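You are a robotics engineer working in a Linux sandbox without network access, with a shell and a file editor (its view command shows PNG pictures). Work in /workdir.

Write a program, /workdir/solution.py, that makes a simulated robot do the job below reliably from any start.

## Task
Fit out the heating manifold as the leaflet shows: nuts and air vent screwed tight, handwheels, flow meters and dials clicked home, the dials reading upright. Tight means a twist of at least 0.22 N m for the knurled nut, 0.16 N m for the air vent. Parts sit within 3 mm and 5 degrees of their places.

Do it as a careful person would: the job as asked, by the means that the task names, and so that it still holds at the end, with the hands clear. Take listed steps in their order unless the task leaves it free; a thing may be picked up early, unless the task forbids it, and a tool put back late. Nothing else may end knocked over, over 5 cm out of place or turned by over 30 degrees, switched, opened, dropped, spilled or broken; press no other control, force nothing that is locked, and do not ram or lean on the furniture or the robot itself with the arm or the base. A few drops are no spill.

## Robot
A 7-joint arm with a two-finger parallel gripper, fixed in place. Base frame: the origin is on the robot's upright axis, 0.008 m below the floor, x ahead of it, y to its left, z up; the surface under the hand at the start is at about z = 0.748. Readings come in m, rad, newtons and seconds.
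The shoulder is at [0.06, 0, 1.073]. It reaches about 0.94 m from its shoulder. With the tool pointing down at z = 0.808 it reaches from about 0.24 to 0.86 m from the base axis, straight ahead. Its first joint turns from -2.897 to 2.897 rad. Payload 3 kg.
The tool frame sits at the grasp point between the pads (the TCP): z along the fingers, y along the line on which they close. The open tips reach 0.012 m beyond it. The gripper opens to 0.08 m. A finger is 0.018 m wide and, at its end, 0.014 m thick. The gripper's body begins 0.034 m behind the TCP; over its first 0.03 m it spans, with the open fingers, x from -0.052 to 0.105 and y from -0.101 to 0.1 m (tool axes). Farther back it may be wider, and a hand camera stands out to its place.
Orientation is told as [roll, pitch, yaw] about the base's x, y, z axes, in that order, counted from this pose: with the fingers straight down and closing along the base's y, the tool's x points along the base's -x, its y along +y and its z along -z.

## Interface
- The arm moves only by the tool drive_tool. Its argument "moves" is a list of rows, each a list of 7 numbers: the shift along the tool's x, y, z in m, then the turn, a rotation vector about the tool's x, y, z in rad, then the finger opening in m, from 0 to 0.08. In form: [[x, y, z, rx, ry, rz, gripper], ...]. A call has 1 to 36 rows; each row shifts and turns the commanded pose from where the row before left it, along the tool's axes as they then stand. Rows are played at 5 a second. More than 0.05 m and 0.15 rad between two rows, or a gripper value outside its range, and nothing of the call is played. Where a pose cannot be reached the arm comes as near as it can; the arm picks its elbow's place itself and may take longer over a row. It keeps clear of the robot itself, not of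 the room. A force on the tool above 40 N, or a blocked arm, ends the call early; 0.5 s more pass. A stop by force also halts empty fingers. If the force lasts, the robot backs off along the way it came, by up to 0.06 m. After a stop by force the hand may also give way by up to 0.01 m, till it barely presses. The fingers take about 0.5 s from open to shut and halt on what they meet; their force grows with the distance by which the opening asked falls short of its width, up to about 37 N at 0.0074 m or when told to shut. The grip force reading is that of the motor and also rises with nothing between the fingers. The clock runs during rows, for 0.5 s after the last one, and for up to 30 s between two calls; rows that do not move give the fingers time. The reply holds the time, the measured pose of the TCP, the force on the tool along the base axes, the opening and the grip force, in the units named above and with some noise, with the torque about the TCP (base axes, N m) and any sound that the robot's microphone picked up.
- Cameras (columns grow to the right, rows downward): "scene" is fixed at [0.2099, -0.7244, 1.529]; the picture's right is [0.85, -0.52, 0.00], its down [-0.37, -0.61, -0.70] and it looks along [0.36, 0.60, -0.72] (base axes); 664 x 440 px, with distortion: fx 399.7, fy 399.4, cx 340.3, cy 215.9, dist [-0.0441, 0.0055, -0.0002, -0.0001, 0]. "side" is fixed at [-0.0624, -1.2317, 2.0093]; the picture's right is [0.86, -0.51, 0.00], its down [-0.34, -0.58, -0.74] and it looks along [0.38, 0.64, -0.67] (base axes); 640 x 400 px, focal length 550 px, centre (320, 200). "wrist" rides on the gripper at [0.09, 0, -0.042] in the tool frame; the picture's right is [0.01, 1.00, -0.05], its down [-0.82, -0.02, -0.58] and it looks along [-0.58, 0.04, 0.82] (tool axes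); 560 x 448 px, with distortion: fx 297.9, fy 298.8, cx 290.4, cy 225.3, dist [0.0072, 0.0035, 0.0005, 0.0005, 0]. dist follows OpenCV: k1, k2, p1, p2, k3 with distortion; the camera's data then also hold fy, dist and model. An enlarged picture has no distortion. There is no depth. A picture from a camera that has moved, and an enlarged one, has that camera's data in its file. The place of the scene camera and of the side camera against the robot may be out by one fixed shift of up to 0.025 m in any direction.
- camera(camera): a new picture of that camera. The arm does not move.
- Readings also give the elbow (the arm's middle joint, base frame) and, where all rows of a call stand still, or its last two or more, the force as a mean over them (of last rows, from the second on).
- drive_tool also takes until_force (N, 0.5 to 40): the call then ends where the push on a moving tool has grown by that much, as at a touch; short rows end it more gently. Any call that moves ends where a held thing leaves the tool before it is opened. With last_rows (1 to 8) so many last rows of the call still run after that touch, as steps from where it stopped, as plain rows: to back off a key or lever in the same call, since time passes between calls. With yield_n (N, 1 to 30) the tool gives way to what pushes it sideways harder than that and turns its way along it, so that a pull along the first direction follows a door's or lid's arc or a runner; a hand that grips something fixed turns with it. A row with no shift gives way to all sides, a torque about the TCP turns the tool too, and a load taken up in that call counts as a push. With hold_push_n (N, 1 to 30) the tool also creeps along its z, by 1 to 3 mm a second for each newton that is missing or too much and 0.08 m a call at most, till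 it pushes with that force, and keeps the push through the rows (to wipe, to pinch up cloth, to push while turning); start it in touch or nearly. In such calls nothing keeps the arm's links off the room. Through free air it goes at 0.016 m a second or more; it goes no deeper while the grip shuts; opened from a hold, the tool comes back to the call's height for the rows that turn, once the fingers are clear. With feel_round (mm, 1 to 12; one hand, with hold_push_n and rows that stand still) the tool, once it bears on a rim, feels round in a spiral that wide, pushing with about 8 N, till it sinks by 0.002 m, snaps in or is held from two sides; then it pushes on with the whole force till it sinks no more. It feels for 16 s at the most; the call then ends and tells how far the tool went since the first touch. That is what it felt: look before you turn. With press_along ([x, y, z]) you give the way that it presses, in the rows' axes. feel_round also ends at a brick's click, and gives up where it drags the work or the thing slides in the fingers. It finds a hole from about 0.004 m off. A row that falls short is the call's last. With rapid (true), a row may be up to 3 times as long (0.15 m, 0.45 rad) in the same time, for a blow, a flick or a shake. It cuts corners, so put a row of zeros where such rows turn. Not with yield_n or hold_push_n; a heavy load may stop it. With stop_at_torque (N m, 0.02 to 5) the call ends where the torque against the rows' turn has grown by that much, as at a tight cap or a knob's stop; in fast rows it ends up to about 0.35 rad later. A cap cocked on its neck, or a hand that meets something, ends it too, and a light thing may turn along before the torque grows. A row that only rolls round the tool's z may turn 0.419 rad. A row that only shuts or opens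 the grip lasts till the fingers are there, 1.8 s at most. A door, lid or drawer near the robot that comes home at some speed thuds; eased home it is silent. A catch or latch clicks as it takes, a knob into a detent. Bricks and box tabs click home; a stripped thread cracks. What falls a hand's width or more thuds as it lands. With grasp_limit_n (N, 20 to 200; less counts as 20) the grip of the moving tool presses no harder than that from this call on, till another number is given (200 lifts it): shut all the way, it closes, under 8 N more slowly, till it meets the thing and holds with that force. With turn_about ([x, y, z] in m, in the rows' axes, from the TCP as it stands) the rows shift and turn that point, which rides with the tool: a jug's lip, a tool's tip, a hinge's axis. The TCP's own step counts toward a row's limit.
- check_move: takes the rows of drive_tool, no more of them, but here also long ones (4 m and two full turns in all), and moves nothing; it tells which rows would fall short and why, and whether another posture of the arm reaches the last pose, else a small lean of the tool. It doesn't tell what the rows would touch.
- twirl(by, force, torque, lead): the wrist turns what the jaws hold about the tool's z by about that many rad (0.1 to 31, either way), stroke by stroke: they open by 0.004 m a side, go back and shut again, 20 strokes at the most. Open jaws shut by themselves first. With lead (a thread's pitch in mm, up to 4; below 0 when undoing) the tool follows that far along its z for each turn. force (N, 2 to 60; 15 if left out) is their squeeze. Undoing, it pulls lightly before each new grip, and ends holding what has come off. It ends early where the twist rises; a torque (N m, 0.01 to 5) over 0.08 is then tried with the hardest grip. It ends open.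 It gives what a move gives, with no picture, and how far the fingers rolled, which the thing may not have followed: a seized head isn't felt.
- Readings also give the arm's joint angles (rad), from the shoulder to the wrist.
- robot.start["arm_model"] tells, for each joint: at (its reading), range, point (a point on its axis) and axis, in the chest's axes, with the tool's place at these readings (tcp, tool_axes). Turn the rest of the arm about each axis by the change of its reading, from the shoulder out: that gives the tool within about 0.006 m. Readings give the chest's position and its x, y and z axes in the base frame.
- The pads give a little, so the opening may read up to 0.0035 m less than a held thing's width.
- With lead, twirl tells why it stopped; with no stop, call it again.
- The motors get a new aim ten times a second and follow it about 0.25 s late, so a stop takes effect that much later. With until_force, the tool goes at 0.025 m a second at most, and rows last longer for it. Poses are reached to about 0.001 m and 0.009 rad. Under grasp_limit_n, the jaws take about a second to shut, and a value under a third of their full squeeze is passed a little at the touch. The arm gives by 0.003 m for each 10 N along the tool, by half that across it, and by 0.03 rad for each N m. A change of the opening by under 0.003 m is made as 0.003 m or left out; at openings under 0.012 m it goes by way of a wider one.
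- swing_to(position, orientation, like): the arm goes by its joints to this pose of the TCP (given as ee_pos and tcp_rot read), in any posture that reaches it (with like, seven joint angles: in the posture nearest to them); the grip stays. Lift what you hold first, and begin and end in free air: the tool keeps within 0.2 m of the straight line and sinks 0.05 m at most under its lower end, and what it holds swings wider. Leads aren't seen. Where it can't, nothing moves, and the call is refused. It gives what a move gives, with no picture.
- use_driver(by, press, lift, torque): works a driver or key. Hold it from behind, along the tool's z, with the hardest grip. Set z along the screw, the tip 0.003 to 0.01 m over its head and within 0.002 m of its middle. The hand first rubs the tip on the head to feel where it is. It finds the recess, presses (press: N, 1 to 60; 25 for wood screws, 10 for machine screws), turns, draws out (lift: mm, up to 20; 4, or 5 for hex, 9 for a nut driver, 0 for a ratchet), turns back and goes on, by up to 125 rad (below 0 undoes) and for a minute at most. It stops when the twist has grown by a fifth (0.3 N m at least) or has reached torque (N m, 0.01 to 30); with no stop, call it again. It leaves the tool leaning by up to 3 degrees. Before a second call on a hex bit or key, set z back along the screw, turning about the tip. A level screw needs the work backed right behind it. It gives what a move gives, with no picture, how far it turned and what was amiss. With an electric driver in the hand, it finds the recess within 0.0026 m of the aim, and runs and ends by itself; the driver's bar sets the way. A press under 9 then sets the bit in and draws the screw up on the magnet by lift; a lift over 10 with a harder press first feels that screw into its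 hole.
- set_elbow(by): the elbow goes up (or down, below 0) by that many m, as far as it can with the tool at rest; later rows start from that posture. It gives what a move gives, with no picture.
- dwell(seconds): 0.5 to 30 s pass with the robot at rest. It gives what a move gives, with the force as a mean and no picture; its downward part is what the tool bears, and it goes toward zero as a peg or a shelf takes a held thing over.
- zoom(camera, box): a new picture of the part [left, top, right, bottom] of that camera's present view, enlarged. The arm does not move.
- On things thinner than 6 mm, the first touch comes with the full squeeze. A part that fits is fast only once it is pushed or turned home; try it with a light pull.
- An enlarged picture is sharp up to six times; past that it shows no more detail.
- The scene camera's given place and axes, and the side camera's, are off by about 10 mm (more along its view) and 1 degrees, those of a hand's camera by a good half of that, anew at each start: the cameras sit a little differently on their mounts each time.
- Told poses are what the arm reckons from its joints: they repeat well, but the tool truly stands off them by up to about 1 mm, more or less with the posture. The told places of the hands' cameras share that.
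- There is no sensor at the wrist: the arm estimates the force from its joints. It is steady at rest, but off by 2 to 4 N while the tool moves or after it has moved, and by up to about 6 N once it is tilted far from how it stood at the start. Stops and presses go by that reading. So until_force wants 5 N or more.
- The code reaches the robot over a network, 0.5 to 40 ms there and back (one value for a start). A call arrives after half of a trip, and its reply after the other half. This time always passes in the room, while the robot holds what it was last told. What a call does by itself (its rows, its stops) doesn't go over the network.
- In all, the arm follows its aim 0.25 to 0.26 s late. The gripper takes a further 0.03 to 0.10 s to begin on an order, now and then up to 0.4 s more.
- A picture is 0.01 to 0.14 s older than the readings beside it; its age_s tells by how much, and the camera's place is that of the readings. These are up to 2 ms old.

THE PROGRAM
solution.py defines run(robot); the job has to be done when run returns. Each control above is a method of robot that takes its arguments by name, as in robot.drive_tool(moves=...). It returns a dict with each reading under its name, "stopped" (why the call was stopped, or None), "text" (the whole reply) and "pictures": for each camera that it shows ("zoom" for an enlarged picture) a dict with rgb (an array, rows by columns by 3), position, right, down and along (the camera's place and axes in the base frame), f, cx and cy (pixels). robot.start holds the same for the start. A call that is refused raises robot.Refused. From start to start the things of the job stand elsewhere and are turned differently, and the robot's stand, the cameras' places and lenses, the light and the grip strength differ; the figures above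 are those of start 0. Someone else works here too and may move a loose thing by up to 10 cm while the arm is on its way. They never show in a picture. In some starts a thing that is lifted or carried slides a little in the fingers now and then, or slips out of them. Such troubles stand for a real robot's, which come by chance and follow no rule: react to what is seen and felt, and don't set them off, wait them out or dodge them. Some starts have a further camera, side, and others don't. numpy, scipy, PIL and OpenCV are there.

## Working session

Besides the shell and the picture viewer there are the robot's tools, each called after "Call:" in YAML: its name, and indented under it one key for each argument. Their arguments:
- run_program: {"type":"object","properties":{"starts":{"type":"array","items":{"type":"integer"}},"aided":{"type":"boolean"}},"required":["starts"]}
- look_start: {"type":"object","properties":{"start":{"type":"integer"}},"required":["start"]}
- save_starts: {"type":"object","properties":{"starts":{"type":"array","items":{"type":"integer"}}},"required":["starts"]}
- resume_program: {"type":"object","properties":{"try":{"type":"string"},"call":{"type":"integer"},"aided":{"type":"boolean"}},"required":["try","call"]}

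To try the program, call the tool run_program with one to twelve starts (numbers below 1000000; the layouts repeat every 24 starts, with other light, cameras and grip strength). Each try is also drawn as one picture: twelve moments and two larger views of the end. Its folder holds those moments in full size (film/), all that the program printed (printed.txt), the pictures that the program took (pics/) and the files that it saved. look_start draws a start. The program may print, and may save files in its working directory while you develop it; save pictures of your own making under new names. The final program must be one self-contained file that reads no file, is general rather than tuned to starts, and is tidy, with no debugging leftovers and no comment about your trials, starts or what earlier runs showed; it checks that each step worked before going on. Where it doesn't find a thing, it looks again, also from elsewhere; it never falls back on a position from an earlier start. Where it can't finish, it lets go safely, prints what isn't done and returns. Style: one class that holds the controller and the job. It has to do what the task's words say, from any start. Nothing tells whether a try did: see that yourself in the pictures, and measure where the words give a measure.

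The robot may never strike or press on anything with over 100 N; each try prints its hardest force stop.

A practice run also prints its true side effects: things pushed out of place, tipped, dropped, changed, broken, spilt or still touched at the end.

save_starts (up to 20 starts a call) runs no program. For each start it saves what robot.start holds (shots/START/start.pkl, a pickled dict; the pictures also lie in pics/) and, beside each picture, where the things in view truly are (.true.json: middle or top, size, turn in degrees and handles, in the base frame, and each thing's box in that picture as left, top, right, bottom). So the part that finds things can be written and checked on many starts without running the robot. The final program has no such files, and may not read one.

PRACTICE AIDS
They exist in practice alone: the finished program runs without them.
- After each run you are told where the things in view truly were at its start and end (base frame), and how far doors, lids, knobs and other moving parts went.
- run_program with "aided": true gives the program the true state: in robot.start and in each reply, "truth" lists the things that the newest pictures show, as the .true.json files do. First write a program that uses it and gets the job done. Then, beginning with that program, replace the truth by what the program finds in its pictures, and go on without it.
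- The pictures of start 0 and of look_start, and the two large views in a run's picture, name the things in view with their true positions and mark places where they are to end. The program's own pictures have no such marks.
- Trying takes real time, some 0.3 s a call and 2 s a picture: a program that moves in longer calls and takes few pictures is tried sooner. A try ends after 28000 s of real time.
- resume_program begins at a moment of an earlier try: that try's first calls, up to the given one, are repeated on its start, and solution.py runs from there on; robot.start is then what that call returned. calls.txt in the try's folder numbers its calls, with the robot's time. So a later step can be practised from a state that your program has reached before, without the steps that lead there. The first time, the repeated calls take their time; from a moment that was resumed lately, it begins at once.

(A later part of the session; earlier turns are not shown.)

```bash
cd /workdir && cat src/c_see.py
```

```text
    # ---- Pictures

    def look(self):
        return self.view_of(self.robot.camera(camera='wrist')['pictures']['wrist'])

    def visit(self, position, yaw, pitch=0.0):
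        self.hover(position, yaw, pitch)
        self.set_jaws(WIDE_OPEN)
        return self.look()

    def view_of(self, picture):
        """A picture freed of distortion, with its camera's pose and its edges."""
        lens = np.array([[picture['f'], 0, picture['cx'] - 0.5],
                         [0, picture.get('fy', picture['f']), picture['cy'] - 0.5], [0, 0, 1]])
        maps = cv2.initUndistortRectifyMap(lens, np.float64(picture.get('dist', np.zeros(5))),
                                           None, lens, picture['rgb'].shape[1::-1], cv2.CV_32FC1)
        rgb = cv2.remap(picture['rgb'], *maps, cv2.INTER_CUBIC, borderMode=cv2.BORDER_REPLICATE)
        axes = Rotation.from_matrix(np.c_[picture['right'], picture['down'], picture['along']])
        fingers = [(box_corners(box, 2) * MM + Y * self.opening / 2) * [1, side, 1]
                   for box in FINGER for side in (1, -1)]
        view = Record(rgb=rgb, lens=lens, told=(np.array(picture['position']), axes.as_matrix()),
                      edges=[edge_map(rgb, blur) for blur in (0.8, 2)],
                      fingers=[self.position + finger @ self.axes.T for finger in fingers])
        return self.remount(view)

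    def remount(self, view):
        """Corrects a view's pose by what is known of the camera's mount."""
        eye, axes = view.told
        view.eye, view.axes = eye + axes @ self.mount[:3], axes @ rotation(self.mount[3:])
        return view

    def classify(self, view, centre):
        """Gives each pixel its log odds for each material; none where known things show."""
        known = silhouette(view, view.fingers + self.fixtures + self.blocks
                           + [self.body(part) for part in self.fitted])
        known = cv2.dilate(np.uint8(known), np.ones((7, 7))) > 0
        pixels = np.dstack(np.indices(known.shape)[::-1])
        near = np.linalg.norm(unproject(view, pixels, centre[2]) - centre, axis=2) < 0.3
        bench = near & ~known if (near & ~known).sum() > 3000 else ~known
        tone = against_bench(view.rgb, bench)
        odds = np.dstack([-0.5 * (((tone - mean) / spread) ** 2).sum(2) - np.log(spread.prod())
                          for mean, spread in MATERIALS])
        bare = np.maximum(odds[..., BENCH], odds[..., SHADOW])
        floor = np.where(odds[..., BENCH] > 5, np.float32(-4), np.float32(-2))
        odds = np.maximum(odds - np.maximum(bare, -0.5)[..., None], floor[..., None])
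        odds[..., BENCH] = odds[..., SHADOW] = np.clip(bare - 3, -4, 3)
        odds[known] = odds[[0, -1]] = odds[:, [0, -1]] = 0
        view.odds = odds
        return view

    @staticmethod
    def drop_surroundings(view):
        """Takes the odds from all that runs out of the picture: floor, walls, other benches."""
        things = np.uint8(view.odds[..., BRASS:].max(2) > 0)
        _, labels = cv2.connectedComponents(cv2.erode(things, np.ones((5, 5))))
        outer = np.setdiff1d(np.r_[labels[[4, -5]].ravel(), labels[:, [4, -5]].ravel()], 0)
        view.odds[cv2.dilate(np.uint8(np.isin(labels, outer)), np.ones((9, 9))) > 0] = 0

    def blob(self, view, mask, size):
        """The pixel round which a mask is densest over a size in metres, and how dense."""
        blur = size * view.lens[0, 0] / (view.eye[2] - self.origin[2])
        _, density, _, pixel = cv2.minMaxLoc(cv2.GaussianBlur(np.float32(mask), (0, 0), blur))
        return density, np.array(pixel)

    @staticmethod
    def explain(views, solid):
        """Takes the odds from the pixels that a newly found thing accounts for."""
        for view in views:
            view.odds[cv2.dilate(np.uint8(silhouette(view, [solid])), np.ones((7, 7))) > 0] = 0

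    def match_faces(self, views, faces, guess, span):
        """Finds (x, y, yaw, scale) of a flat-faced thing by colour, then by its first face."""
        corner, first, second, materials = map(np.array, zip(*faces))
        shares = (0.5 + np.arange(800)[:, None] * [0.7548777, 0.5698403]) % 1
        sides, normals = np.stack([first, second], 1), np.cross(first, second)
        points = corner[:, None] + shares @ sides
        corners = (corner[:, None] + [(0, 0), (1, 0), (1, 1), (0, 1)] @ sides).reshape(-1, 3)

        def placed(poses, shape):
            feet = np.insert(poses[:, :2], 2, self.origin[2], 1)
            return rotated(shape, turn(2, poses[:, 2])) * poses[:, 3, None, None] + feet[:, None]

        def evidence(poses, count=None):
            places = placed(poses, points[:, :count].reshape(-1, 3))
            total, places = 0, places.reshape(len(poses), len(faces), -1, 3)
            outward = rotated(normals, turn(2, poses[:, 2]))[..., None]
            for view in views:
                area = np.maximum(unit(view.eye - places) @ outward, 0)[..., 0]
                total = total + (area * odds_at(view, places, materials[:, None])).mean(2).sum(1)
            return total * (poses[:, 3] / MM) ** 2

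        pose, _ = search(lambda poses: evidence(poses, 100), guess, span, 3000, rounds=5)
        pose, weight = search(evidence, pose, np.minimum(span, [0.02, 0.02, 0.08, 0.08 * MM]), 300)
        rim = np.linspace(corners[:4], corners[[1, 2, 3, 0]], 40).reshape(-1, 3)
        along = np.tile(unit(corners[[1, 2, 3, 0]] - corners[:4]), (40, 1)) @ turn(2, pose[2]).T
        matches = [edge_match(view, placed(pose[None], rim)[0], along) for view in views]
        doubt = np.minimum(span, [*[0.03 * first[0, 0] * MM] * 2, 0.03, 0.09 * MM])
        for coarse, share in ((True, 1), (False, 0.25)):
            pose, _ = search(lambda poses: sum(match(placed(poses, rim), coarse)
                                               for match in matches), pose, doubt * share, 2000)
        return Record(pose=pose, evidence=weight, solid=placed(pose[None], corners)[0])

    def body(self, part, every=25):
        """Points on the surface of a part where it is now."""
        frame = facing(part.foot, part.axis, SHOULDER)
        return part.foot + skin(part.kind)[0][::every] @ frame.T * self.scale

    def outline(self, view, kind, foot, axis):
        """Points and tangents of the edges that a round thing shows in a view."""
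        frame = facing(foot, axis, view.eye)
        eye = (view.eye - foot) @ frame / self.scale
        points, tangents = [], []
        for (last_radius, last_height, _), (radius, height, _) in itertools.pairwise(
                PROFILES[kind] if kind in KINDS else PROFILES[kind][1:]):
            ring = turn(2, np.linspace(0, 2 * np.pi, radius and int(3 * radius + 25), False))
            points.append(ring[:, :, 0] * radius + Z * height)
            tangents.append(ring[:, :, 1])
            if radius == last_radius < eye[0]:
                levels = np.arange(last_height + 0.6, height, 1.2 / unit(eye)[0])[:, None]
                for side in turn(2, np.arccos(radius / eye[0]) * np.array([1, -1]))[:, :, 0]:
                    points.append(side * radius + Z * levels)
                    tangents.append(Z * np.ones_like(levels))
        points, tangents = np.concatenate(points), np.concatenate(tangents)
        seen = visible(kind, points, eye)
        return foot + points[seen] @ frame.T * self.scale, tangents[seen] @ frame.T

    def centre_on_edges(self, view, kind, foot, span):
        """Shifts an upright round thing sideways onto its edges; gives its foot and the match."""
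        points, tangents = self.outline(view, kind, foot, Z)
        match = edge_match(view, points, tangents)
        shift, score = search(lambda shifts: match(points + shifts[:, None]),
                              np.zeros(3), [span, span, 0], 150)
        return foot + shift, score * in_picture(view, points).all()

    def colour_evidence(self, view, kind, feet, axes):
        """For poses of a part: its odds summed over its seen area in mm2, and that area."""
        slant = np.degrees(np.arccos(np.clip((unit(view.eye - feet) * axes).sum(1), -1, 1)))
        points, normals, materials, areas = (table[np.int32(slant / 10 + 0.5)]
                                             for table in patches(kind))
        frames = facing(feet, axes, view.eye)
        odds = odds_at(view, feet[:, None] + rotated(points, frames) * self.scale, materials)
        if kind in POLISHED:
            odds[(odds < 0) & (rotated(normals, frames)[..., 2] < 0.4)] *= 0.3
        return (odds * areas).sum(1), ((odds != 0) * areas).sum(1)

    def resting(self, kind, tilt, poses):
        """Feet and axes of a part that rests on the bench, its middle at (x, y, heading)."""
        radius, height, _ = np.array(PROFILES[kind]).T
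        lean = np.radians(tilt)
        axes = turn(2, poses[:, 2]) @ [np.sin(lean), 0, np.cos(lean)]
        level = self.origin[2] + (radius * np.sin(lean) - height * np.cos(lean)).max() * self.scale
        feet = poses[:, :2] - axes[:, :2] * middle_of(kind) * self.scale
        return np.insert(feet, 2, level, 1), axes

    def match_colours(self, view, kind, tilt, guess, swivel):
        def evidence(poses):
            return self.colour_evidence(view, kind, *self.resting(kind, tilt, poses))[0]

        pose, weight = search(evidence, guess, [0.02, 0.02, swivel], int(100 + 130 * swivel), 5)
        return Record(kind=kind, tilt=tilt, pose=pose, evidence=weight)

    def match_edges(self, view, part):
        """A copy of a resting part with its pose refined, rated by its edges and its colours."""
        (foot,), (axis,) = self.resting(part.kind, part.tilt, part.pose[None])
        pivot = np.r_[part.pose[:2], 0]
        points, tangents = self.outline(view, part.kind, foot, axis)
        match = edge_match(view, points, tangents)

        def score(changes):
            shifts = (pivot + changes * [1, 1, 0])[:, None]
            return match(rotated(points - pivot, turn(2, changes[:, 2])) + shifts)

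        swivel, count = (0.15, 1000) if part.tilt % 180 else (0, 400)
        change, edges = search(score, np.zeros(3), [0.004, 0.004, swivel], count)
        feet, axes = self.resting(part.kind, part.tilt, (part.pose + change)[None])
        kind = self.which_dial(view, feet[0]) if part.kind in DIALS and not part.tilt else part.kind
        (evidence,), (area,) = self.colour_evidence(view, kind, feet, axes)
        return Record(kind=kind, tilt=part.tilt, pose=part.pose + change, foot=feet[0],
                      axis=axes[0], evidence=evidence, edges=edges, colours=evidence / (area + 50),
                      merit=evidence * edges ** 3)

    def which_dial(self, view, foot):
        """Tells upright dials apart by whether the bezel is darker than the face."""
        ring = turn(2, np.linspace(0, 2 * np.pi, 60))[:, :, 0]
        rings = foot + np.array([12 * ring + 39 * Z, 20.7 * ring + 38 * Z]) * self.scale
        face, bezel = np.median(sample(view, view.rgb, rings), axis=(1, 2))
        return 'pressure gauge' if bezel < 0.7 * face else 'thermometer'

    def guess(self, view, pixel):
        """The three parts and resting poses that best explain what shows round a pixel."""
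        trials = []
        for kind in filter(self.wanted, KINDS):
            for tilt in KINDS[kind].rests:
                (foot,), (axis,) = self.resting(kind, tilt, np.zeros((1, 3)))
                x, y, _ = unproject(view, pixel, foot[2] + axis[2] * middle_of(kind) * self.scale)
                lying = bool(tilt % 180)
                trials.append(self.match_colours(view, kind, tilt, [x, y, 0], np.pi * lying))
                if lying:
                    reverse = trials[-1].pose + [0, 0, np.pi]
                    trials.append(self.match_colours(view, kind, tilt, reverse, 0.4))
        trials.sort(key=lambda part: -part.evidence)
        rivals = [part for part in trials[1:10] if part.evidence > 0.55 * trials[0].evidence]
        return sorted((self.match_edges(view, part) for part in trials[:1] + rivals),
                      key=lambda part: -part.merit)[:3]

    def identify(self, views, view, pixel, expected):
        """The part at a pixel of one view on which all views agree best; None if there is none."""
        guesses = self.guess(view, pixel)
        middle = self.body(guesses[0]).mean(0)
        guesses += [self.match_edges(view, part) for part in expected
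                    if np.linalg.norm(part.pose[:2] - middle[:2]) < 0.025]
        around = middle + box_points([(-30, 30, -30, 30, 0, 0)], 6) * MM
        others = [other for other in views
                  if other is not view and (odds_at(other, around, BENCH) != 0).mean() > 0.6]
        for other in others:
            guesses += self.guess(other, project(other, middle))
        distinct = {(part.kind, part.tilt, np.cos(part.pose[2]) > 0): part
                    for part in sorted(guesses, key=lambda part: part.merit)}

        def rating(sightings):
            foreseen = any(part.axis @ sightings[0].axis > 0.9 for part in expected)
            return sum(part.merit for part in sightings) * (1 + 0.15 * foreseen)

        best = max(([self.match_edges(other, part) for other in [view, *others]]
                    for part in distinct.values()), key=rating)
        return max(filter(self.credible, best), key=lambda part: part.merit, default=None)

    def wanted(self, kind):
        """How many parts of a kind are still to be fitted."""
        return KINDS[kind].count - sum(part.kind == kind for part in self.fitted)

    def stands_alone(self, solid):
        """Whether a solid lies mostly clear of the things that are known to be there."""
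        own, *others = (cv2.convexHull(np.float32(points[:, :2] / MM)) for points in
                        [solid, *map(self.body, self.parts), *self.fixtures, *self.blocks])
        overlap = sum(max(cv2.intersectConvexConvex(own, other)[0], 0) for other in others)
        return overlap < 0.35 * cv2.contourArea(own)

    def credible(self, part):
        return (part.evidence > 300 and part.colours > 0.5 and part.edges + part.colours / 10 > 1
                and self.stands_alone(self.body(part)))

    def find_parts(self, views, view, centre, reach, expected=()):
        """Adds to the loose parts all others that one of the views shows round a point."""
        pixels = np.dstack(np.indices(view.rgb.shape[:2])[::-1])
        ground = unproject(view, pixels, self.origin[2] + 0.015)
        untried = np.linalg.norm((ground - centre)[..., :2], axis=2) < reach
        for _ in range(25):
            density, pixel = self.blob(view, untried & (view.odds[..., BRASS:].max(2) > 2), 0.007)
            if density < 0.25:
                break
            untried &= np.linalg.norm(ground - ground[pixel[1], pixel[0]], axis=2) > 0.015
            if part := self.identify(views, view, pixel, expected):
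                self.parts.append(part)
                self.explain(views, self.body(part))

    # ---- Finding the manifold and the things round it

    def find_manifold(self):
        """Spots the manifold in any picture and returns a view of it from above."""
        given = (self.view_of(picture) for picture in self.robot.start['pictures'].values())
        swept = (self.visit(turn(2, yaw) @ [0.45, 0, self.origin[2] + 0.36], yaw)
                 for yaw in (0, 0.7, -0.7))
        for view in itertools.chain(given, swept):
            centre = unproject(view, view.lens[:2, 2], self.origin[2])
            found = self.match_faces([self.classify(view, centre)], MANIFOLD_FACES,
                                     [*centre[:2], heading(centre) - np.pi / 2, MM],
                                     [0.22, 0.22, 0.6, 0])
            x, y, yaw, _ = found.pose
            if found.evidence < 20000 or not 0.4 < np.hypot(x, y) < 0.85:
                continue
            centre = np.array([x, y, self.origin[2]])
            view = self.visit(centre + 0.33 * Z, yaw - np.pi / 2, 0.6)
            found = self.match_faces([self.classify(view, centre)], MANIFOLD_FACES, found.pose,
                                     [0.08, 0.08, 0.1, 0.1 * MM])
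            if found.evidence > 60000:
                self.origin[:2], self.scale = found.pose[:2], found.pose[3]
                self.frame = turn(2, found.pose[2])
                return view
        raise RuntimeError('the manifold was not found')

    def on_manifold(self, points):
        return self.origin + np.asarray(points) @ self.frame.T * self.scale

    def sight_sockets(self, view):
        """Which sockets a view shows, and the pixels of the middles of their rims."""
        feet = self.on_manifold(SOCKETS)
        points, tangents = (np.concatenate(column)[::3] for column in
                            zip(*(self.outline(view, 'socket', foot, Z) for foot in feet)))
        match = edge_match(view, points, tangents)

        def moved(changes, shape):
            turned = rotated(shape - self.origin, turn(2, changes[:, 3]))
            return turned + self.origin + changes[:, None, :3]

        change, _ = search(lambda changes: match(moved(changes, points), coarse=True),
                           np.zeros(4), [0.018, 0.018, 0.025, 0.02], 6000)
        change, _ = search(lambda changes: match(moved(changes, points)),
                           change, [0.002, 0.002, 0.004, 0.01], 600)
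        feet, scores = map(np.array, zip(*(self.centre_on_edges(view, 'socket', foot, 0.0015)
                                           for foot in moved(change[None], feet)[0])))
        rims = project(view, feet + RIM * self.scale * Z)
        return Record(told=view.told, lens=view.lens, sockets=SOCKETS[scores > 0.7],
                      pixels=rims[scores > 0.7])

    def adjust(self, sightings):
        """Solves for the manifold's pose and size and the camera's mount; gives pixel errors."""
        prior = np.r_[self.origin[:2], ROUGH_BENCH, heading(self.frame[:, 0]), 1, np.zeros(6)]
        spread = np.array([1, 1, 0.01, 1, 0.1, 0.005, 0.005, 0.012, 0.01, 0.01, 0.01])

        def errors(state):
            self.origin, self.frame = state[:3].copy(), turn(2, state[3])
            self.scale, self.mount = state[4] * MM, state[5:].copy()
            return np.concatenate([project(self.remount(seen),
                                           self.on_manifold(seen.sockets + RIM * Z)) - seen.pixels
                                   for seen in sightings]).ravel()

        best = least_squares(lambda state: np.r_[errors(state) / 0.7, (state - prior) / spread],
                             prior, loss='soft_l1', x_scale=spread)
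        return errors(best.x)

    def calibrate(self, overview):
        """Looks at the sockets from all round, the hand upright and then pitched for height."""
        upright = [(0, 0, 0.14, np.pi), (0, 0, 0.14, 1.6), (0, -0.05, 0.22, 0), (0, 0, 0.14, -1.3),
                   (0, 0, 0.14, 0), (0, 0, 0.18, 0.8), (0, 0, 0.18, 2.4), (0, -0.03, 0.18, -0.6)]
        pitched = [(0.13, 0, 0.34, -1.57), (-0.13, 0, 0.34, 1.57), (-0.11, -0.05, 0.33, 2.4),
                   (0.11, -0.05, 0.33, -2.4)]
        sightings = [self.sight_sockets(overview)]
        self.adjust(sightings)
        for stations, pitch, needed in ((upright, 0, 6), (pitched, 1.15, 8)):
            for *place, yaw in stations:
                view = self.visit(self.origin + self.frame @ place,
                                  heading(self.frame[:, 1]) + yaw, pitch)
                sightings.append(self.sight_sockets(view))
                errors, count = self.adjust(sightings), sightings[-1].pixels.size
                if count < 8 or np.median(np.abs(errors[-count:])) > 1.5:
                    sightings.pop()
                    self.adjust(sightings)
                if len(sightings) == needed:
                    break
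            else:
                raise RuntimeError('the views of the manifold do not agree')

    def survey(self, attempt=0):
        """Looks over the bench from above and finds all loose things; each attempt elsewhere."""
        self.rise()
        shift, views = (0, 0.07, -0.07)[attempt % 3], []
        for x, y, pitch in [(0, 0, 0.7), (-0.33, 0, 0.75), (-0.32, -0.16, 0.6),
                            (0, -0.18, 0.6), (0.32, -0.16, 0.6), (0.33, 0, 0.75)]:
            position = self.origin + self.frame @ [x + shift, y, 0.33]
            yaw = heading(self.frame[:, 1] + unit(position * [1, 1, 0])) + np.pi
            views.append(self.visit(position, yaw, pitch))
        self.take_stock(views)

    def take_stock(self, views):
        """Finds the leaflet, the wooden blocks and the parts in views from above."""
        self.blocks, self.parts = [], []
        for view in views:
            self.classify(view, (self.origin + np.r_[view.eye[:2], self.origin[2]]) / 2)
        if len(self.fixtures) == len(MANIFOLD):
            guess = [*self.on_manifold([0, 300, 0])[:2], heading(self.frame[:, 0]), MM]
            leaflet = self.match_faces(views, LEAFLET_FACES, guess, [0.15, 0.15, 0.25, 0.07 * MM])
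            self.fixtures.append(leaflet.solid)
            self.explain(views, leaflet.solid)
        for view in views:
            self.drop_surroundings(view)
        self.find_blocks(views)
        for view in views:
            self.find_parts(views, view, self.origin, 0.68)
        self.map_obstacles()

    def find_blocks(self, views):
        """Finds the wooden blocks, starting from wherever the most wood shows."""
        untried = views * 2
        while untried:
            blobs = [self.blob(view, view.odds[..., WOOD] > 2, 0.04) for view in untried]
            index = np.argmax([density for density, _ in blobs])
            view, (density, pixel) = untried.pop(index), blobs[index]
            if density < 0.12:
                break
            guess = [*unproject(view, pixel, self.origin[2] + 0.02)[:2], 0, self.scale]
            block = max((self.match_faces(views, faces, guess, [0.09, 0.09, np.pi / 2, 0])
                         for faces in BLOCK_FACES), key=lambda found: found.evidence)
            if block.evidence > 18000 and self.stands_alone(block.solid):
                self.blocks.append(block.solid)
                self.explain(views, block.solid)

    def read_labels(self, view):
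        """The handwheels in the order of the colours of the circuits' labels."""
        label = box_points([(-20, 20, LABEL_Y - 7, LABEL_Y + 7, 8, 8)], 1)

        def agreement(order):
            return sum((odds_at(view, self.on_manifold(label + x * X), WHEEL_COLOURS[name]) > 0)
                       .sum() for x, name in zip(CIRCUITS, order))
        return max(itertools.permutations(WHEEL_COLOURS), key=agreement)

    def read_dial(self, view, kind, foot):
        """The heading of the top of an upright dial's scale, from its red needle at zero."""
        hub = foot + PROFILES[kind][-1][1] * self.scale * Z
        size = np.array(view.rgb.shape[1::-1])
        middle = np.clip(project(view, hub), size / 7, size * 6 / 7)
        box = np.int32(np.r_[middle - size / 7, middle + size / 7]).tolist()
        close = self.view_of(self.robot.zoom(camera='wrist', box=box)['pictures']['zoom'])
        redness = np.log(np.float32(close.rgb) + 20) @ np.float32([1, -0.5, -0.5])
        redness = cv2.GaussianBlur(redness, (0, 0), 2)
        needle = np.arange(3, 14, 0.25)[:, None] * X

        def score(lines):
            left, on, right = (
                sample(close, redness, hub + self.scale * rotated(
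                    needle + (lines[:, 1, None, None] + aside) * Y,
                    turn(2, lines[:, 0] + NEEDLE_FROM_UP))) for aside in (-2, 0, 2))
            return (on - np.maximum(left, right)).mean(1)

        (up, _), contrast = search(score, [0, 0], [np.pi, 2.5], 3000, rounds=10)
        if contrast < 0.06:
            raise RuntimeError(f'the needle of the {kind} was not seen')
        return up

    def inspect(self, target, views):
        """Adds a close view of a part and its neighbours; returns the nearest one of its kind."""
        view = self.classify(self.look(), target.foot)
        views.append(view)
        known, self.parts = [part for part in self.parts if part is not target], []
        for part in sorted(known, key=lambda part: np.linalg.norm(part.foot - view.eye)):
            near = np.linalg.norm(part.foot - target.foot) < 0.12
            if near and in_picture(view, self.body(part)).all():
                again = self.match_edges(view, part)
                if again.colours < -1:
                    continue
                part = again if self.credible(again) else part
            self.parts.append(part)
            self.explain([view], self.body(part))
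        self.find_parts(views, view, target.foot, 0.13, [target])
        found = [part for part in self.parts
                 if part.kind == target.kind and in_picture(view, self.body(part)).mean() > 0.7]
        if not found:
            raise RuntimeError(f'the {target.kind} is not where it was thought to be')
        part = min(found, key=lambda part: np.linalg.norm(part.pose[:2] - target.pose[:2]))
        if part.kind in DIALS and part.tilt == 0:
            part.up = self.read_dial(view, part.kind, part.foot)
        return part
```

```bash
cd /workdir && cat src/d_plan.py; cat dev/wrap.py; cat dev/ed.py
```

```text
    # ---- Planning

    def cells(self, points):
        """Rows and columns of the height map under points."""
        index = np.int32((points[..., :2] - self.origin[:2] + MAP_REACH) / CELL + 0.5)
        index = np.clip(index, 0, int(2 * MAP_REACH / CELL))
        return index[..., 1], index[..., 0]

    def map_obstacles(self, *without, extra=()):
        """Maps the height of things above the bench, but for some parts; picks free spots."""
        heights = np.zeros((int(2 * MAP_REACH / CELL) + 1,) * 2, np.float32)
        slices = []
        for solid in self.fixtures + self.blocks:
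            first, second = np.triu_indices(len(solid))
            points = np.linspace(solid[first], solid[second], 50).reshape(-1, 3)
            levels = np.arange(solid[:, 2].max(), solid[:, 2].min(), -0.005)
            slices += [(level, points[points[:, 2] > level - 0.008]) for level in levels]
        for level, points in sorted(slices, key=lambda item: item[0]):
            hull = cv2.convexHull(np.stack(self.cells(points)[::-1], 1))
            cv2.fillConvexPoly(heights, hull, level - self.origin[2])
        for part in [*self.parts, *self.fitted, *extra]:
            if not any(part is other for other in without):
                points = self.body(part, every=1)
                np.maximum.at(heights, self.cells(points), points[:, 2] - self.origin[2])
        self.heights = []
        for margin in MARGINS:
            disc = cv2.getStructuringElement(cv2.MORPH_ELLIPSE, (2 * round(margin / CELL) + 1,) * 2)
            self.heights.append(cv2.dilate(heights + np.float32(margin) * (heights > 0), disc))
        space = cv2.distanceTransform(np.uint8(heights == 0), cv2.DIST_L2, 3) * CELL
        spots = self.origin + box_points([(-350, 350, -230, -50, 0, 0)], 20) @ self.frame.T * MM
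        merit = (np.minimum(space[self.cells(spots)], 0.15)
                 - 0.2 * np.abs(np.linalg.norm(spots[:, :2], axis=1) - 0.5))
        for part in without:
            merit -= 0.1 * np.linalg.norm(spots - part.foot, axis=1)
        self.spots = []
        for _ in range(4):
            self.spots.append(spots[merit.argmax()])
            merit[np.linalg.norm(spots - self.spots[-1], axis=1) < 0.07] = -1

    def room(self, points):
        """How many of the margins lie between these points and the obstacles."""
        if self.heights is None:
            return len(MARGINS)
        cells, levels = self.cells(points), points[:, 2] - self.origin[2]
        return next((count for count in range(len(MARGINS), 0, -1)
                     if (levels > self.heights[count - 1][cells]).all()), 0)

    def fingers(self, opening):
        finger = self.finger_points + Y * opening / 2
        return np.r_[finger, finger * [1, -1, 1]]

    def hand_room(self, position, axes, opening):
        """The room round the hand, from 0 (touching) to 5; its body needs more than a finger."""
        fingers = self.room(position + self.fingers(opening) @ axes.T)
        return fingers and min(fingers + 2,
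                               self.room(position - 0.003 * Z + self.hand_points @ axes.T))

    def reach(self, position, axes, from_above=True):
        """The best posture in which to come to a pose, and its cost; None if there is none."""
        postures = inverse(position, axes)
        starts = inverse(self.overhead(position, axes), axes) if from_above else postures
        if not len(postures) or not len(starts):
            return None
        _, _, elbows, wrists = forward(postures)
        slack = np.minimum(postures - JOINT_RANGE[:, 0], JOINT_RANGE[:, 1] - postures)
        costs = (np.abs(postures) @ [0, 0, 0.5, 0, 0.35, 0, 0]
                 + 3 * np.maximum(0.4 - slack, 0).sum(1)
                 + np.maximum([1, 0.25] - postures[:, [3, 5]], 0) @ [3, 2])
        ball = unit(box_points([(-1, 1, -1, 1, -1, -0.1)], 0.5)) * 0.065
        for index in np.argsort(costs)[:6]:
            changes = np.abs(starts - postures[index]).max(1)
            links = np.r_[np.linspace(elbows[index], wrists[index], 6),
                          [position - WRIST_TO_TOOL[2] * axes[:, 2]]]
            if changes.min() < 0.9 and self.room((links[:, None] + ball).reshape(-1, 3)) > 3:
                return Record(posture=starts[changes.argmin()], cost=costs[index])
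        return None

    def grips(self, part, awkward=False):
        """Tool poses in which the pads hold a resting part, free of obstacles or not.

        Awkward ones are off its middle, or askew so that it swings round as the fingers close.
        """
        holds = [(2 * radius, *band) for radius, *band in KINDS[part.kind].holds]
        if part.tilt % 180:
            ways = list(itertools.product((0, 180), (0, 8, -8, 16, -16), holds))
            length = PROFILES[part.kind][-1][1]
            ways += [(yaw, 0, (length, None, None, length / 2)) for yaw in (90, 270)]
            offsets = [(skew, 0) for skew in (0, 0.1, -0.1, 0.3, -0.3, 0.5, -0.5, 0.7, -0.7)]
            bearing = part.pose[2]
        else:
            ways = list(itertools.product((np.arange(FACETS) + 0.5) * 360 / FACETS, (0,), holds))
            offsets = list(itertools.product((0, 0.065, -0.065), (0, 0.005, -0.005)))
            bearing = getattr(part, 'up', heading(self.frame[:, 1]))
        for (yaw, roll, (width, low, high, level)), pitch, gap, (skew, shift) in itertools.product(
                ways, range(-50, 51, 5), (0.007, 0.003), offsets if awkward else offsets[:1]):
            axes = (rotation(part.axis * np.radians(roll)) @ turn(2, bearing + np.radians(yaw))
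                    @ turn(1, np.radians(pitch)) @ DOWN)
            opening = min(width * self.scale + 2 * gap + 0.04 * abs(skew), WIDE_OPEN)
            position = part.foot + part.axis * level * self.scale + shift * axes[:, 0]
            depth = np.abs(axes[2]) @ [0.009, opening / 2 + 0.014, FINGERTIP]
            position = position + unit(Z - axes[:, 1] * axes[2, 1]) * max(
                0, self.origin[2] + depth + 0.002 - position[2])
            foot, axis = (part.foot - position) @ axes, part.axis @ axes
            axes, contact = turn(2, skew) @ axes, 8 - 20 * abs(skew)
            if low is not None:
                band = foot + np.arange(low + 0.5, high)[:, None] * axis * self.scale
                contact = (np.abs(band[:, ::2] - [0, 0.0025]) < 0.0085).all(1).sum()
            if contact >= 5:
                cost = (0.15 * max(0, 12 - contact) + abs(roll) / 12 + abs(pitch) / 60
                        + 4 * abs(skew) + 100 * abs(shift) + 0.7 * (gap < 0.005)
                        + (angle_between(self.axes, axes) > 0.35))
                cost += sum(4 if angle_between(other.axes, axes) < 0.5 else 2
                            for other in self.tried
                            if np.linalg.norm(other.position - position) < 0.015)
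                yield Record(kind=part.kind, position=position, axes=axes, opening=opening,
                             width=width * self.scale, foot=foot, axis=axis, cost=cost,
                             up=turn(2, bearing) @ X @ axes, level=level, tilt=part.tilt)

    def placing(self, grip, target):
        """The best pose in which a grip brings its part to a seat, or at some tilt to the bench.

        A target has the part's foot (None for any free spot), its tilt (None for as it lay) and
        the degrees by which it may fall short of that tilt, to tip the rest of the way by itself.
        """
        lean = np.arctan2(grip.axis[0], -grip.axis[2])
        if target.tilt is None:
            attitude, tilt = grip.axes, grip.tilt
        else:
            tilt = target.tilt + target.short
            attitude = turn(1, lean - np.copysign(np.radians(tilt), lean)) @ DOWN
        yaws = np.radians(np.arange(-180, 180, 20))
        if target.foot is not None and grip.kind in DIALS:
            yaws = [-heading(attitude @ grip.up)]
        for spot in self.spots if target.foot is None else [target.foot]:
            if target.tilt is None and np.linalg.norm(spot - grip.position) < 0.08:
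                continue
            options = []
            for yaw in yaws:
                axes = turn(2, heading(self.frame[:, 1]) + yaw) @ attitude
                foot, cost = spot, 0.25 * abs(yaw) + min(10 * abs(lean), 1)
                if target.foot is None:
                    pose = np.r_[spot[:2], heading(axes @ grip.axis)]
                    (foot,), (axis,) = self.resting(grip.kind, tilt, pose[None])
                    cost = 1 - axis @ unit(spot * [1, 1, 0]) if target.tilt != 0 else 0
                position = foot - axes @ grip.foot
                if position[2] + (self.hand_points @ axes[2]).min() < self.origin[2] + 0.002:
                    return None
                room = self.hand_room(position, axes, grip.width + 0.012)
                reach = room and self.reach(position, axes)
                if reach:
                    options.append(Record(position=position, axes=axes, posture=reach.posture,
                                          cost=cost + reach.cost + 0.8 * (5 - room), target=target))
            if options:
                return min(options, key=lambda option: option.cost)
        return None

    @staticmethod
    def suits(grip, target):
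        """Whether a grip is of the sort that can serve a target."""
        lean = np.degrees(np.arccos(np.clip(-grip.axis[2], -1, 1)))
        if target.tilt is None:
            return True
        if abs(grip.axis[1]) > 0.5:
            return False
        if target.foot is None:
            return abs(lean - target.tilt - target.short) < 76
        return lean < 81 and grip.level > 30 if grip.kind in SLENDER else lean < 1

    def grip_room(self, grip):
        """The room round the hand in a grip; none if the arm cannot reach it."""
        if not hasattr(grip, 'room'):
            room = self.hand_room(grip.position, grip.axes, grip.opening)
            grip.reach = room and self.reach(grip.position, grip.axes)
            grip.room = room if grip.reach else 0
        return grip.room

    def access(self, part, *without, extra=()):
        """The room for the best grip on a part, as far as more of it matters."""
        self.map_obstacles(part, *without, extra=extra)
        grips = sorted(self.grips(part), key=lambda grip: grip.cost)
        return next((least for least in (3, 2, 1)
                     if any(self.grip_room(grip) >= least for grip in grips)), 0)

    def hemmed_in(self, part, goal):
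        """Whether a part will be hard to get at once the goal's part has been fitted."""
        later = self.access(part, extra=[goal])
        return later < 3 and (later < self.access(part)
                              or self.access(part, *self.parts, extra=[goal]) < 2)

    def cheapest(self, part, targets, rooms, awkward=False):
        """The cheapest grip and placing for the most room and the first target that have any."""
        grips = sorted(self.grips(part, awkward), key=lambda grip: grip.cost)
        for least, target in itertools.product(rooms, targets):
            best = None
            for grip in grips:
                if (not self.suits(grip, target) or best and grip.cost > best.cost
                        or self.grip_room(grip) < least):
                    continue
                cost = grip.cost + grip.reach.cost + 0.8 * (5 - grip.room)
                place = not (best and cost > best.cost) and self.placing(grip, target)
                if place and not (best and cost + place.cost > best.cost):
                    best = Record(part=part, grip=grip, place=place, cost=cost + place.cost)
            if best:
                best.room = 0 if awkward else least
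                best.cost += 10 * (target.foot is None) + 20 * (4 - best.room)
                return best
        return None

    def plan(self, part, goal):
        """A grip and a target for a part: the goal if possible, else a better lie on the bench."""
        self.map_obstacles(part)
        if part.tilt == 180:
            targets = [Record(foot=None, tilt=90, short=short) for short in (0, 5, 10, 15)]
        else:
            targets = [Record(foot=None, tilt=0, short=short)
                       for short in range(0, KINDS[part.kind].rocks + 1, 5)]
        aside = Record(foot=None, tilt=None, short=0)
        targets = [goal, *targets, aside] if part.kind == goal.kind else [aside, *targets]
        return (self.cheapest(part, targets, (4, 3, 2))
                or self.cheapest(part, [aside], (3, 2, 1), awkward=True))

    def choose(self, goal):
        """The plan for the next part to take: one for the goal, unless another must go first."""
        def near(foot):
            return [part for part in self.parts if 0 < np.linalg.norm(part.foot - foot) < 0.22]

        for part in near(goal.foot):
            if self.hemmed_in(part, goal) and (plan := self.plan(part, goal)):
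                return plan
        # A missing part may have been taken for one of another kind; the close look will tell.
        kinds = [part.kind for part in self.parts]
        for part in self.parts:
            if goal.kind not in kinds and kinds.count(part.kind) > self.wanted(part.kind):
                part.kind = goal.kind
        parts = [part for part in self.parts if part.kind == goal.kind]
        best = min(filter(None, (self.plan(part, goal) for part in parts)),
                   key=lambda plan: plan.cost, default=None)
        room = best.room if best else 0
        for part in parts if room < 3 else []:
            for other in near(part.foot):
                if self.access(part, other) > room and (plan := self.plan(other, goal)):
                    return plan
        return best

    def lookout(self, part, grip):
        """A place on the way to a grip from which the camera looks steeply down on the part."""
        top = self.overhead(grip.position, grip.axes)
        eye, along = self.camera @ grip.axes.T
        for distance, steep in itertools.product((0.125, 0.15, 0.175, 0.2), (0.33, 0.2, 0.05)):
            steps = np.arange(0.015, distance, CELL)[:, None]
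            tilt = unit(np.cross(-along, Z)) * min(steep, np.arccos(-along[2]))
            sight = self.body(part).mean(0) - steps * (rotation(tilt) @ along)
            position = sight[-1] - eye
            above = np.r_[top[:2], position[2]]
            way = np.r_[np.linspace(top, position, 8), np.linspace(position, above, 8)]
            postures = inverse(position, grip.axes)
            easy = (np.abs(postures - grip.reach.posture).max(1) < 0.7) & (postures[:, 3] > 0.75)
            if (easy.any() and position[2] > self.origin[2] + 0.085 and self.room(sight) > 1
                    and all(self.hand_room(point, grip.axes, grip.opening) > 4 for point in way)):
                return position
        return top



# ======== development harness ========
import pickle, time, traceback, copy, os
np.set_printoptions(precision=1, suppress=True, linewidth=250)
START = int(os.getcwd().split('start')[-1].split('_')[0]); LOG = open('trace.txt', 'w')
def log(*a): print(*a, file=LOG, flush=True)
class Spy:
    feels = 0
    def __init__(s, r): s.r, s.start, s.Refused, s.n, s.t, s.pic, s.truth = r, r.start if 'wrist' in r.start['pictures'] else dict(r.start, pictures=r.camera(camera='wrist')['pictures']), r.Refused, 0, 0, None, None
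    def __getattr__(s, name):
        def call(**k):
            s.n += 1; s.feels += 'feel_round' in k
            try: r = getattr(s.r, name)(**k)
            except s.Refused as e: log('      REFUSED', name, e); print('REFUSED', name, str(e)[:150]); raise
            if 'moves' in k: m = np.array(k['moves']); k = dict(k, moves='%d %s' % (len(m), m[:, :6].sum(0) * 1000))
            if name == 'swing_to': k = {'like': np.round(k['like'], 2).tolist(), 'dq': round(float(np.abs(np.array(r['joint angles']) - k['like']).max()), 2)}
            s.t = r.get('t', s.t)
            if r.get('pictures'): s.pic = dict(list(r['pictures'].values())[0]); s.pic['rgb'] = None; s.pic['n'] = s.n; s.truth = r.get('truth')
            x = {a: b for a, b in r.items() if 'stopped' not in a and a not in ('text', 't', 'ee_pos', 'tcp_rot', 'force', 'moment', 'opening', 'grasp_force', 'joint angles', 'elbow', 'chest position', 'chest axes', 'pictures', 'truth', "joints allow a turn about the tool's z of", 'mean force', 'stops so far')}
            log('     ', s.n, s.t, name, *k.values(), '>', *([np.array(r['ee_pos']) * 1000, 'F', r['force'], 'Mz', r['moment'][2], 'o', r['opening'], r['grasp_force'], *(['q', np.round(r['joint angles'], 1).tolist()] if name == 'twirl' or 'limit' in (r['stopped'] or '') else []), (r['stopped'] or '')[:60], x or ''] if 'ee_pos' in r else []))
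            if 'heard' in r and r['heard'] not in ('snap', 'thud'): print('heard', r['heard'], s.n)
            return r
        return call
def state(f): return copy.deepcopy({k: v for k, v in f.__dict__.items() if k not in ('robot', 'heights', 'finger_points', 'hand_points', 'notes', 'events')})
class Dev(ManifoldFitter):
    notes = []; events = []
    def asked(s, *a): return True
    def note(s, *a): log('  ', *a)
    def event(s, what, st, **k):
        s.events.append(dict(k, what=what, state=st, pic=s.robot.pic, truth=s.robot.truth)); pickle.dump(s.events, open('events.pkl', 'wb'))
    def local(s, p): return (p - s.origin) @ s.frame / s.scale
    def look(s):
        v = super().look(); fr = traceback.extract_stack(); who = fr[-3].name if fr[-2].name == 'visit' else fr[-2].name
        s.event(who, state(s)); return v
    def inspect(s, t, V):
        s.target = t; s.nviews = len(V); p = super().inspect(t, V); s.note('inspect', p.kind, p.tilt, 'moved', (p.pose - t.pose) * [1000, 1000, 57], 'e%.2f c%.1f' % (p.edges, p.colours), len(s.parts)); return p
    def survey(s, *a):
        t = time.process_time(); super().survey(*a); m = ' '.join(sorted(p.kind[:3] + (str(p.tilt) if p.tilt != KINDS[p.kind].rests[0] else '') for p in s.parts))
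        s.note('survey', m, '%.0fs' % (time.process_time() - t))
        odd = {k[:3]: n for k in KINDS if (n := sum(p.kind == k for p in s.parts) - s.wanted(k))}
        if odd or len(s.blocks) != 2: print('survey', s.robot.n, len(s.blocks), odd)
    def approach(s, *a):
        p = super().approach(*a); g = p.grip
        s.note('plan', g.kind, s.local(p.part.foot), 'room', g.room, 'pitch %.0f' % np.degrees(np.arccos(-g.axes[2, 2])), 'level', g.level, 'to', 'seat' if p.place.target.foot is not None else (p.place.target.tilt, p.place.target.short)); return p
    def feel_down(s, *a, **k):
        r = super().feel_down(*a, **k)
        if s.held: s.note('foot', s.local(s.position + s.axes @ s.held.foot), r)
        return r
    def enter(s, t):
        s.pecks = s.robot.feels
        try: super().enter(t)
        finally:
            n = s.robot.feels - s.pecks; s.note('feels', n, s.held and s.local(s.position + s.axes @ s.held.foot)); s.notes.append('f' * n)
    def withstands(s, *a):
        t = super().withstands(*a); s.note('twist', t); s.notes.append('+' if t else '-'); return t
    def move(s, p, *a, **k):
        r = super().move(p, *a, **k)
        if not r: log('          err', (s.position - p) * 1000, Rotation.from_matrix(s.aim[1].T @ s.axes).as_rotvec() * 1000)
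        return r
    def set_down(s, *a): s.notes.append('s'); return super().set_down(*a)
    seen = []
    def looping(s): return len(s.seen) > 3 and len(set(s.seen[-4:])) == 1 and 'slipped' not in s.seen[-1]
    def on_trouble(s):
        import sys
        e = sys.exc_info()[1]; s.seen.append(str(e)); s.note('TROUBLE', e, s.local(s.position))
        if 'slipped' in str(e): s.notes.append('(slip %d)' % s.robot.n)
        else: print('trouble', s.robot.n, str(e)[:100])
    def carry(s, place, above):
        super().carry(place, above)
        if s.robot.truth: s.look()
    def fit(s, kind, st):
        if any(p.kind == kind and np.allclose(s.local(p.foot)[:2], st, atol=5) for p in s.fitted): return
        if len(s.fitted) >= UNTIL or not s.asked(kind, st): return
        pickle.dump(state(s), open('state%d.pkl' % len(s.fitted), 'wb')); log('STEP', len(s.fitted), kind, st, 'after call', s.robot.n, 't', s.robot.t)
        s.notes.append('|' + kind[0].upper()); super().fit(kind, st)
    def prepare(s):
        if RESUME:
            s.__dict__.update(pickle.load(open(RESUME, 'rb'))); s.read(s.robot.start); s.map_obstacles(); return list(WHEEL_COLOURS)
        return super().prepare()
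def run(robot):
    f = Dev(Spy(robot)); t = time.time()
    try: f.run()
    except Exception: print(traceback.format_exc()[-900:])
    print(''.join(f.notes), 'fitted', len(f.fitted), 't %.0f real %.0f cpu %.0f' % (f.robot.t, time.time() - t, time.process_time()), 'yaw %.1f' % np.degrees(heading(f.frame[:, 0])))
    pickle.dump(state(f), open('end.pkl', 'wb'))
import re,glob
def rep(old,new,n=1):
    hit=[f for f in sorted(glob.glob('/workdir/src/*.py')) if old in open(f).read()]
    assert len(hit)==1,(len(hit),old); s=open(hit[0]).read(); assert s.count(old)==n,(s.count(old),old); open(hit[0],'w').write(s.replace(old,new))
def meth(name,new):
    for f in sorted(glob.glob('/workdir/src/*.py')):
        s=open(f).read(); m=re.search(r'^    def %s\(.*?(?=^    def |^    @|^    # ----|^def |\Z)'%name,s,re.S|re.M)
        if m:
            tail='\n\n\n' if s[m.end():].startswith('def ') else '\n\n'
            open(f,'w').write(s[:m.start()]+(new.strip('\n')+tail if new else '')+s[m.end():]); return
    raise KeyError(name)
```

Call:
resume_program:
  try: "030_start83"
  call: 320
  aided: true

```text
start 83: the program ran to its end; ended at 1073 s after 10 calls; force stops 0; side effects: hm meter0 is still touched; picture: runs/038_start83/film.png
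truly, at the start (base frame, m): valve insert middle [0.335, 0.834, 0.76], turned -82.0 degrees; valve insert middle [0.364, 0.772, 0.76], turned 140.0 degrees; valve insert middle [0.42, 0.324, 0.76], turned 55.0 degrees; knurled nut middle [0.603, 0.531, 0.745], turned 107.0 degrees; knurled nut middle [0.259, 0.53, 0.745], turned 162.0 degrees; knurled nut middle [0.343, 0.601, 0.745], turned -22.0 degrees; blue handwheel middle [0.771, 0.158, 0.748], turned -68.0 degrees; green handwheel middle [0.648, 0.284, 0.748], turned -77.0 degrees; yellow handwheel middle [0.698, 0.22, 0.748], turned -45.0 degrees; flow meter middle [0.549, 0.15, 0.749], turned -86.0 degrees; flow meter middle [0.62, 0.191, 0.749], turned -137.0 degrees; flow meter middle [0.757, 0.258, 0.748], turned 147.0 degrees; pressure gauge middle [0.138, 0.562, 0.757], turned 87.0 degrees; dial thermometer middle [0.644, 0.096, 0.757], turned 42.0 degrees; air vent middle [0.881, 0.109, 0.753], turned 49.0 degrees; valve block middle [0.378, 0.699, 0.746], turned 4.0 degrees
truly, at the end (base frame, m): valve insert middle [0.601, 0.43, 0.819], turned 2.0 degrees; valve insert middle [0.558, 0.47, 0.819], turned 144.0 degrees; valve insert middle [0.514, 0.51, 0.819], turned 60.0 degrees; knurled nut middle [0.602, 0.43, 0.812], turned 46.0 degrees; knurled nut middle [0.558, 0.47, 0.812], turned 107.0 degrees; knurled nut middle [0.515, 0.51, 0.812], turned -30.0 degrees; blue handwheel middle [0.515, 0.51, 0.842], turned -74.0 degrees; green handwheel middle [0.558, 0.47, 0.843], turned 44.0 degrees; yellow handwheel middle [0.602, 0.43, 0.842], turned -67.0 degrees; flow meter middle [0.46, 0.452, 0.93], turned 146.0 degrees; flow meter middle [0.62, 0.191, 0.749], turned -137.0 degrees; flow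 meter middle [0.757, 0.258, 0.748], turned 147.0 degrees; pressure gauge middle [0.138, 0.562, 0.757], turned 87.0 degrees; dial thermometer middle [0.644, 0.096, 0.757], turned 42.0 degrees; air vent middle [0.647, 0.388, 0.824], turned 0.0 degrees; valve block middle [0.378, 0.699, 0.746], turned 4.0 degrees
start [455.  452.3 837.3] 0.0136 meter [461. 452. 825.] in hand [-10.9  -1.1   8.2] snap
1 True [-2.  -0.   0.4]
heard pop 4
-1 True [-0.5 -0.6  1.1]
back [454.5 452.2 838.7] 0.0135 meter [461. 452. 826.] in hand [-11.3  -1.4   8.6] snappop
up [452.7 452.6 942.8] 0.0136 meter [460. 452. 930.] in hand [-11.2  -1.2   9.6] snappop
```

```bash
cd /workdir && ls runs/030_start83 | head; sed -n 312,335p runs/030_start83/calls.txt | cut -c1-260; grep -n "" runs/030_start83/trace.txt | grep -E " (31[5-9]|32[0-9]|33[0-2]) [0-9]+\.[0-9]+ " | cut -c1-260; cat runs/038_start83/trace.txt | cut -c1-260
```

```text
calls.txt
end.pkl
events.pkl
film
film.png
pics
printed.txt
solution.py
state0.pkl
state1.pkl
312 1061.4 s drive_tool
313 1063.9 s drive_tool
314 1065.8 s swing_to
315 1067.6 s swing_to
316 1069.1 s drive_tool
317 1070.4 s drive_tool
318 1072.5 s drive_tool
319 1078.1 s drive_tool
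320 1080.6 s drive_tool
321 1081.7 s drive_tool
322 1083.6 s drive_tool
323 1086.2 s swing_to
324 1088.2 s swing_to
325 1089.1 s drive_tool
326 1090.8 s drive_tool
327 1090.8 s camera
328 1093.0 s drive_tool
329 1097.0 s drive_tool
330 1098.3 s drive_tool
331 1100.8 s drive_tool
332 1103.1 s swing_to
333 1105.5 s swing_to
334 1107.0 s drive_tool
335 1108.4 s drive_tool
496:      315 1063.9 drive_tool 10 [ -61.2    0.2 -167.8    0.     0.     0. ] > [534.2 144.  931.5] F [0.5, -0.4, -0.2] Mz 0.01 o 0.0136 30.2  
498:      316 1065.8 swing_to [1.12, 0.14, -0.42, 2.37, -0.6, 0.6, -0.43] 0.03 > [479.3 315.6 923.3] F [2.0, -0.3, -2.3] Mz -0.04 o 0.0135 30.2  
499:      317 1067.6 swing_to [1.81, 0.58, -0.72, 2.11, -1.38, 1.02, -0.61] 0.05 > [453.7 456.  934. ] F [1.0, -2.4, -1.7] Mz 0.49 o 0.0135 30.2  
500:      318 1069.1 drive_tool 5 [-57.    0.   11.1   0.    0.    0. ] > [453.9 455.1 875.8] F [1.8, -1.9, -0.8] Mz 0.37 o 0.0135 30.5  
502:      319 1070.4 drive_tool 4 [-11.7   0.    2.3   0.    0.    0. ] > [453.8 455.5 864. ] F [0.1, -1.8, -1.1] Mz 0.48 o 0.0135 29.8  
504:      320 1072.5 drive_tool 12 [-26.3   0.    5.1   0.    0.    0. ] 7 > [453.6 455.3 852.5] F [0.0, -1.3, -1.3] Mz 0.39 o 0.0135 30.4 stopped in row 8: the force on the tool changed by as much a 
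506:      321 1078.1 drive_tool 5 [0. 0. 0. 0. 0. 0.] 8 5 [-0.9816633986459447, 0.0017155801480465416, 0.19061486968137936] > [455.5 452.  838.6] F [0.7, -1.5, 0.8] Mz 0.39 o 0.0135 29.9 stopped in row 5: it sank and bears again, or is held from t {'the tool w
508:      322 1080.6 drive_tool 16 [-17.7   0.    3.4   0.    0.    0. ] 28 > [455.1 452.2 837.6] F [1.4, -2.0, 0.2] Mz 0.41 o 0.0135 30.0 stopped in row 10: the force on the tool changed by as much  
510:      323 1081.7 drive_tool 2 [0. 0. 0. 0. 0. 0.] > [455.  452.1 837.5] F [0.3, -2.7, 4.1] Mz 0.43 o 0.0265 0.1  {'heard': 'snap'}
511:      324 1083.6 drive_tool 7 [ 94.5   0.  -18.9   0.    0.    0. ] > [455.  452.2 933.4] F [1.4, -2.6, -1.7] Mz 0.37 o 0.0265 0.0  
514:      325 1086.2 swing_to [1.52, 0.3, -0.78, 2.22, -0.79, 0.67, 0.32] 0.03 > [519.6 341.4 945.4] F [2.0, -0.3, 0.4] Mz -0.25 o 0.0265 0.0  
515:      326 1088.2 swing_to [1.32, 0.35, -0.94, 2.33, -0.14, 0.27, 1.23] 0.03 > [607.7 197.3 931.5] F [1.2, 0.6, 0.3] Mz 0.03 o 0.0265 0.0  
516:      327 1089.1 drive_tool 2 [0. 0. 0. 0. 0. 0.] > [608.  197.8 931.7] F [1.4, 0.2, 0.3] Mz 0.0 o 0.0295 0.1  
517:      328 1090.8 drive_tool 6 [10.4 -5.6 96.5  0.   0.   0. ] > [638.3 185.6 839.8] F [1.1, 0.8, -0.3] Mz 0.04 o 0.0295 0.1  
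519:      329 1090.8 camera wrist >
522:      330 1093.0 drive_tool 5 [ 29.8  -6.5 -14.6  -5.1   1.7 -11. ] > [607.1 198.8 840.1] F [1.2, 0.6, -0.8] Mz -0.06 o 0.0295 0.0  
524:      331 1097.0 drive_tool 17 [ 34.7 -11.4  74.2   0.    0.    0. ] 10 > [607.1 198.9 757.1] F [1.6, 0.0, 0.6] Mz 0.11 o 0.0295 0.0  
526:      332 1098.3 drive_tool 2 [0. 0. 0. 0. 0. 0.] > [607.1 198.9 757.1] F [1.7, -0.1, 0.6] Mz 0.11 o 0.0132 30.1  
      1 1066.2 drive_tool 3 [ 2.   0.  -0.4  0.   0.   0. ] > [455.  452.3 837.3] F [2.7, -1.7, -8.9] Mz 0.34 o 0.0135 29.6  
      2 1067.3 drive_tool 3 [ 2.   6.  -0.4  0.   0.   0. ] 8 > [455.  452.3 837.3] F [2.7, -1.9, -6.9] Mz 0.36 o 0.0135 29.9 stopped in row 3: the force on the tool changed by as much a 
      3 1068.5 drive_tool 3 [ 2.   0.  -0.4  0.   0.   0. ] > [455.  452.3 837.3] F [2.0, -1.9, -15.9] Mz 0.31 o 0.0135 29.7  
      4 1069.5 drive_tool 3 [ 1.9 -6.  -0.4  0.   0.   0. ] 8 > [456.1 452.7 838.6] F [2.3, -1.8, 1.1] Mz 0.33 o 0.0136 29.8 stopped in row 3: the force on the tool changed by as much a {'heard': 'pop'}
      5 1070.7 drive_tool 3 [-0.2  0.7 -1.2  0.   0.   0. ] > [454.5 452.2 838.7] F [3.9, -0.3, 1.8] Mz 0.28 o 0.0135 30.1  
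      6 1072.6 drive_tool 7 [103.8   0.  -21.2   0.    0.    0. ] > [452.7 452.6 942.8] F [2.1, -1.0, -1.2] Mz 0.16 o 0.0136 29.5  
```

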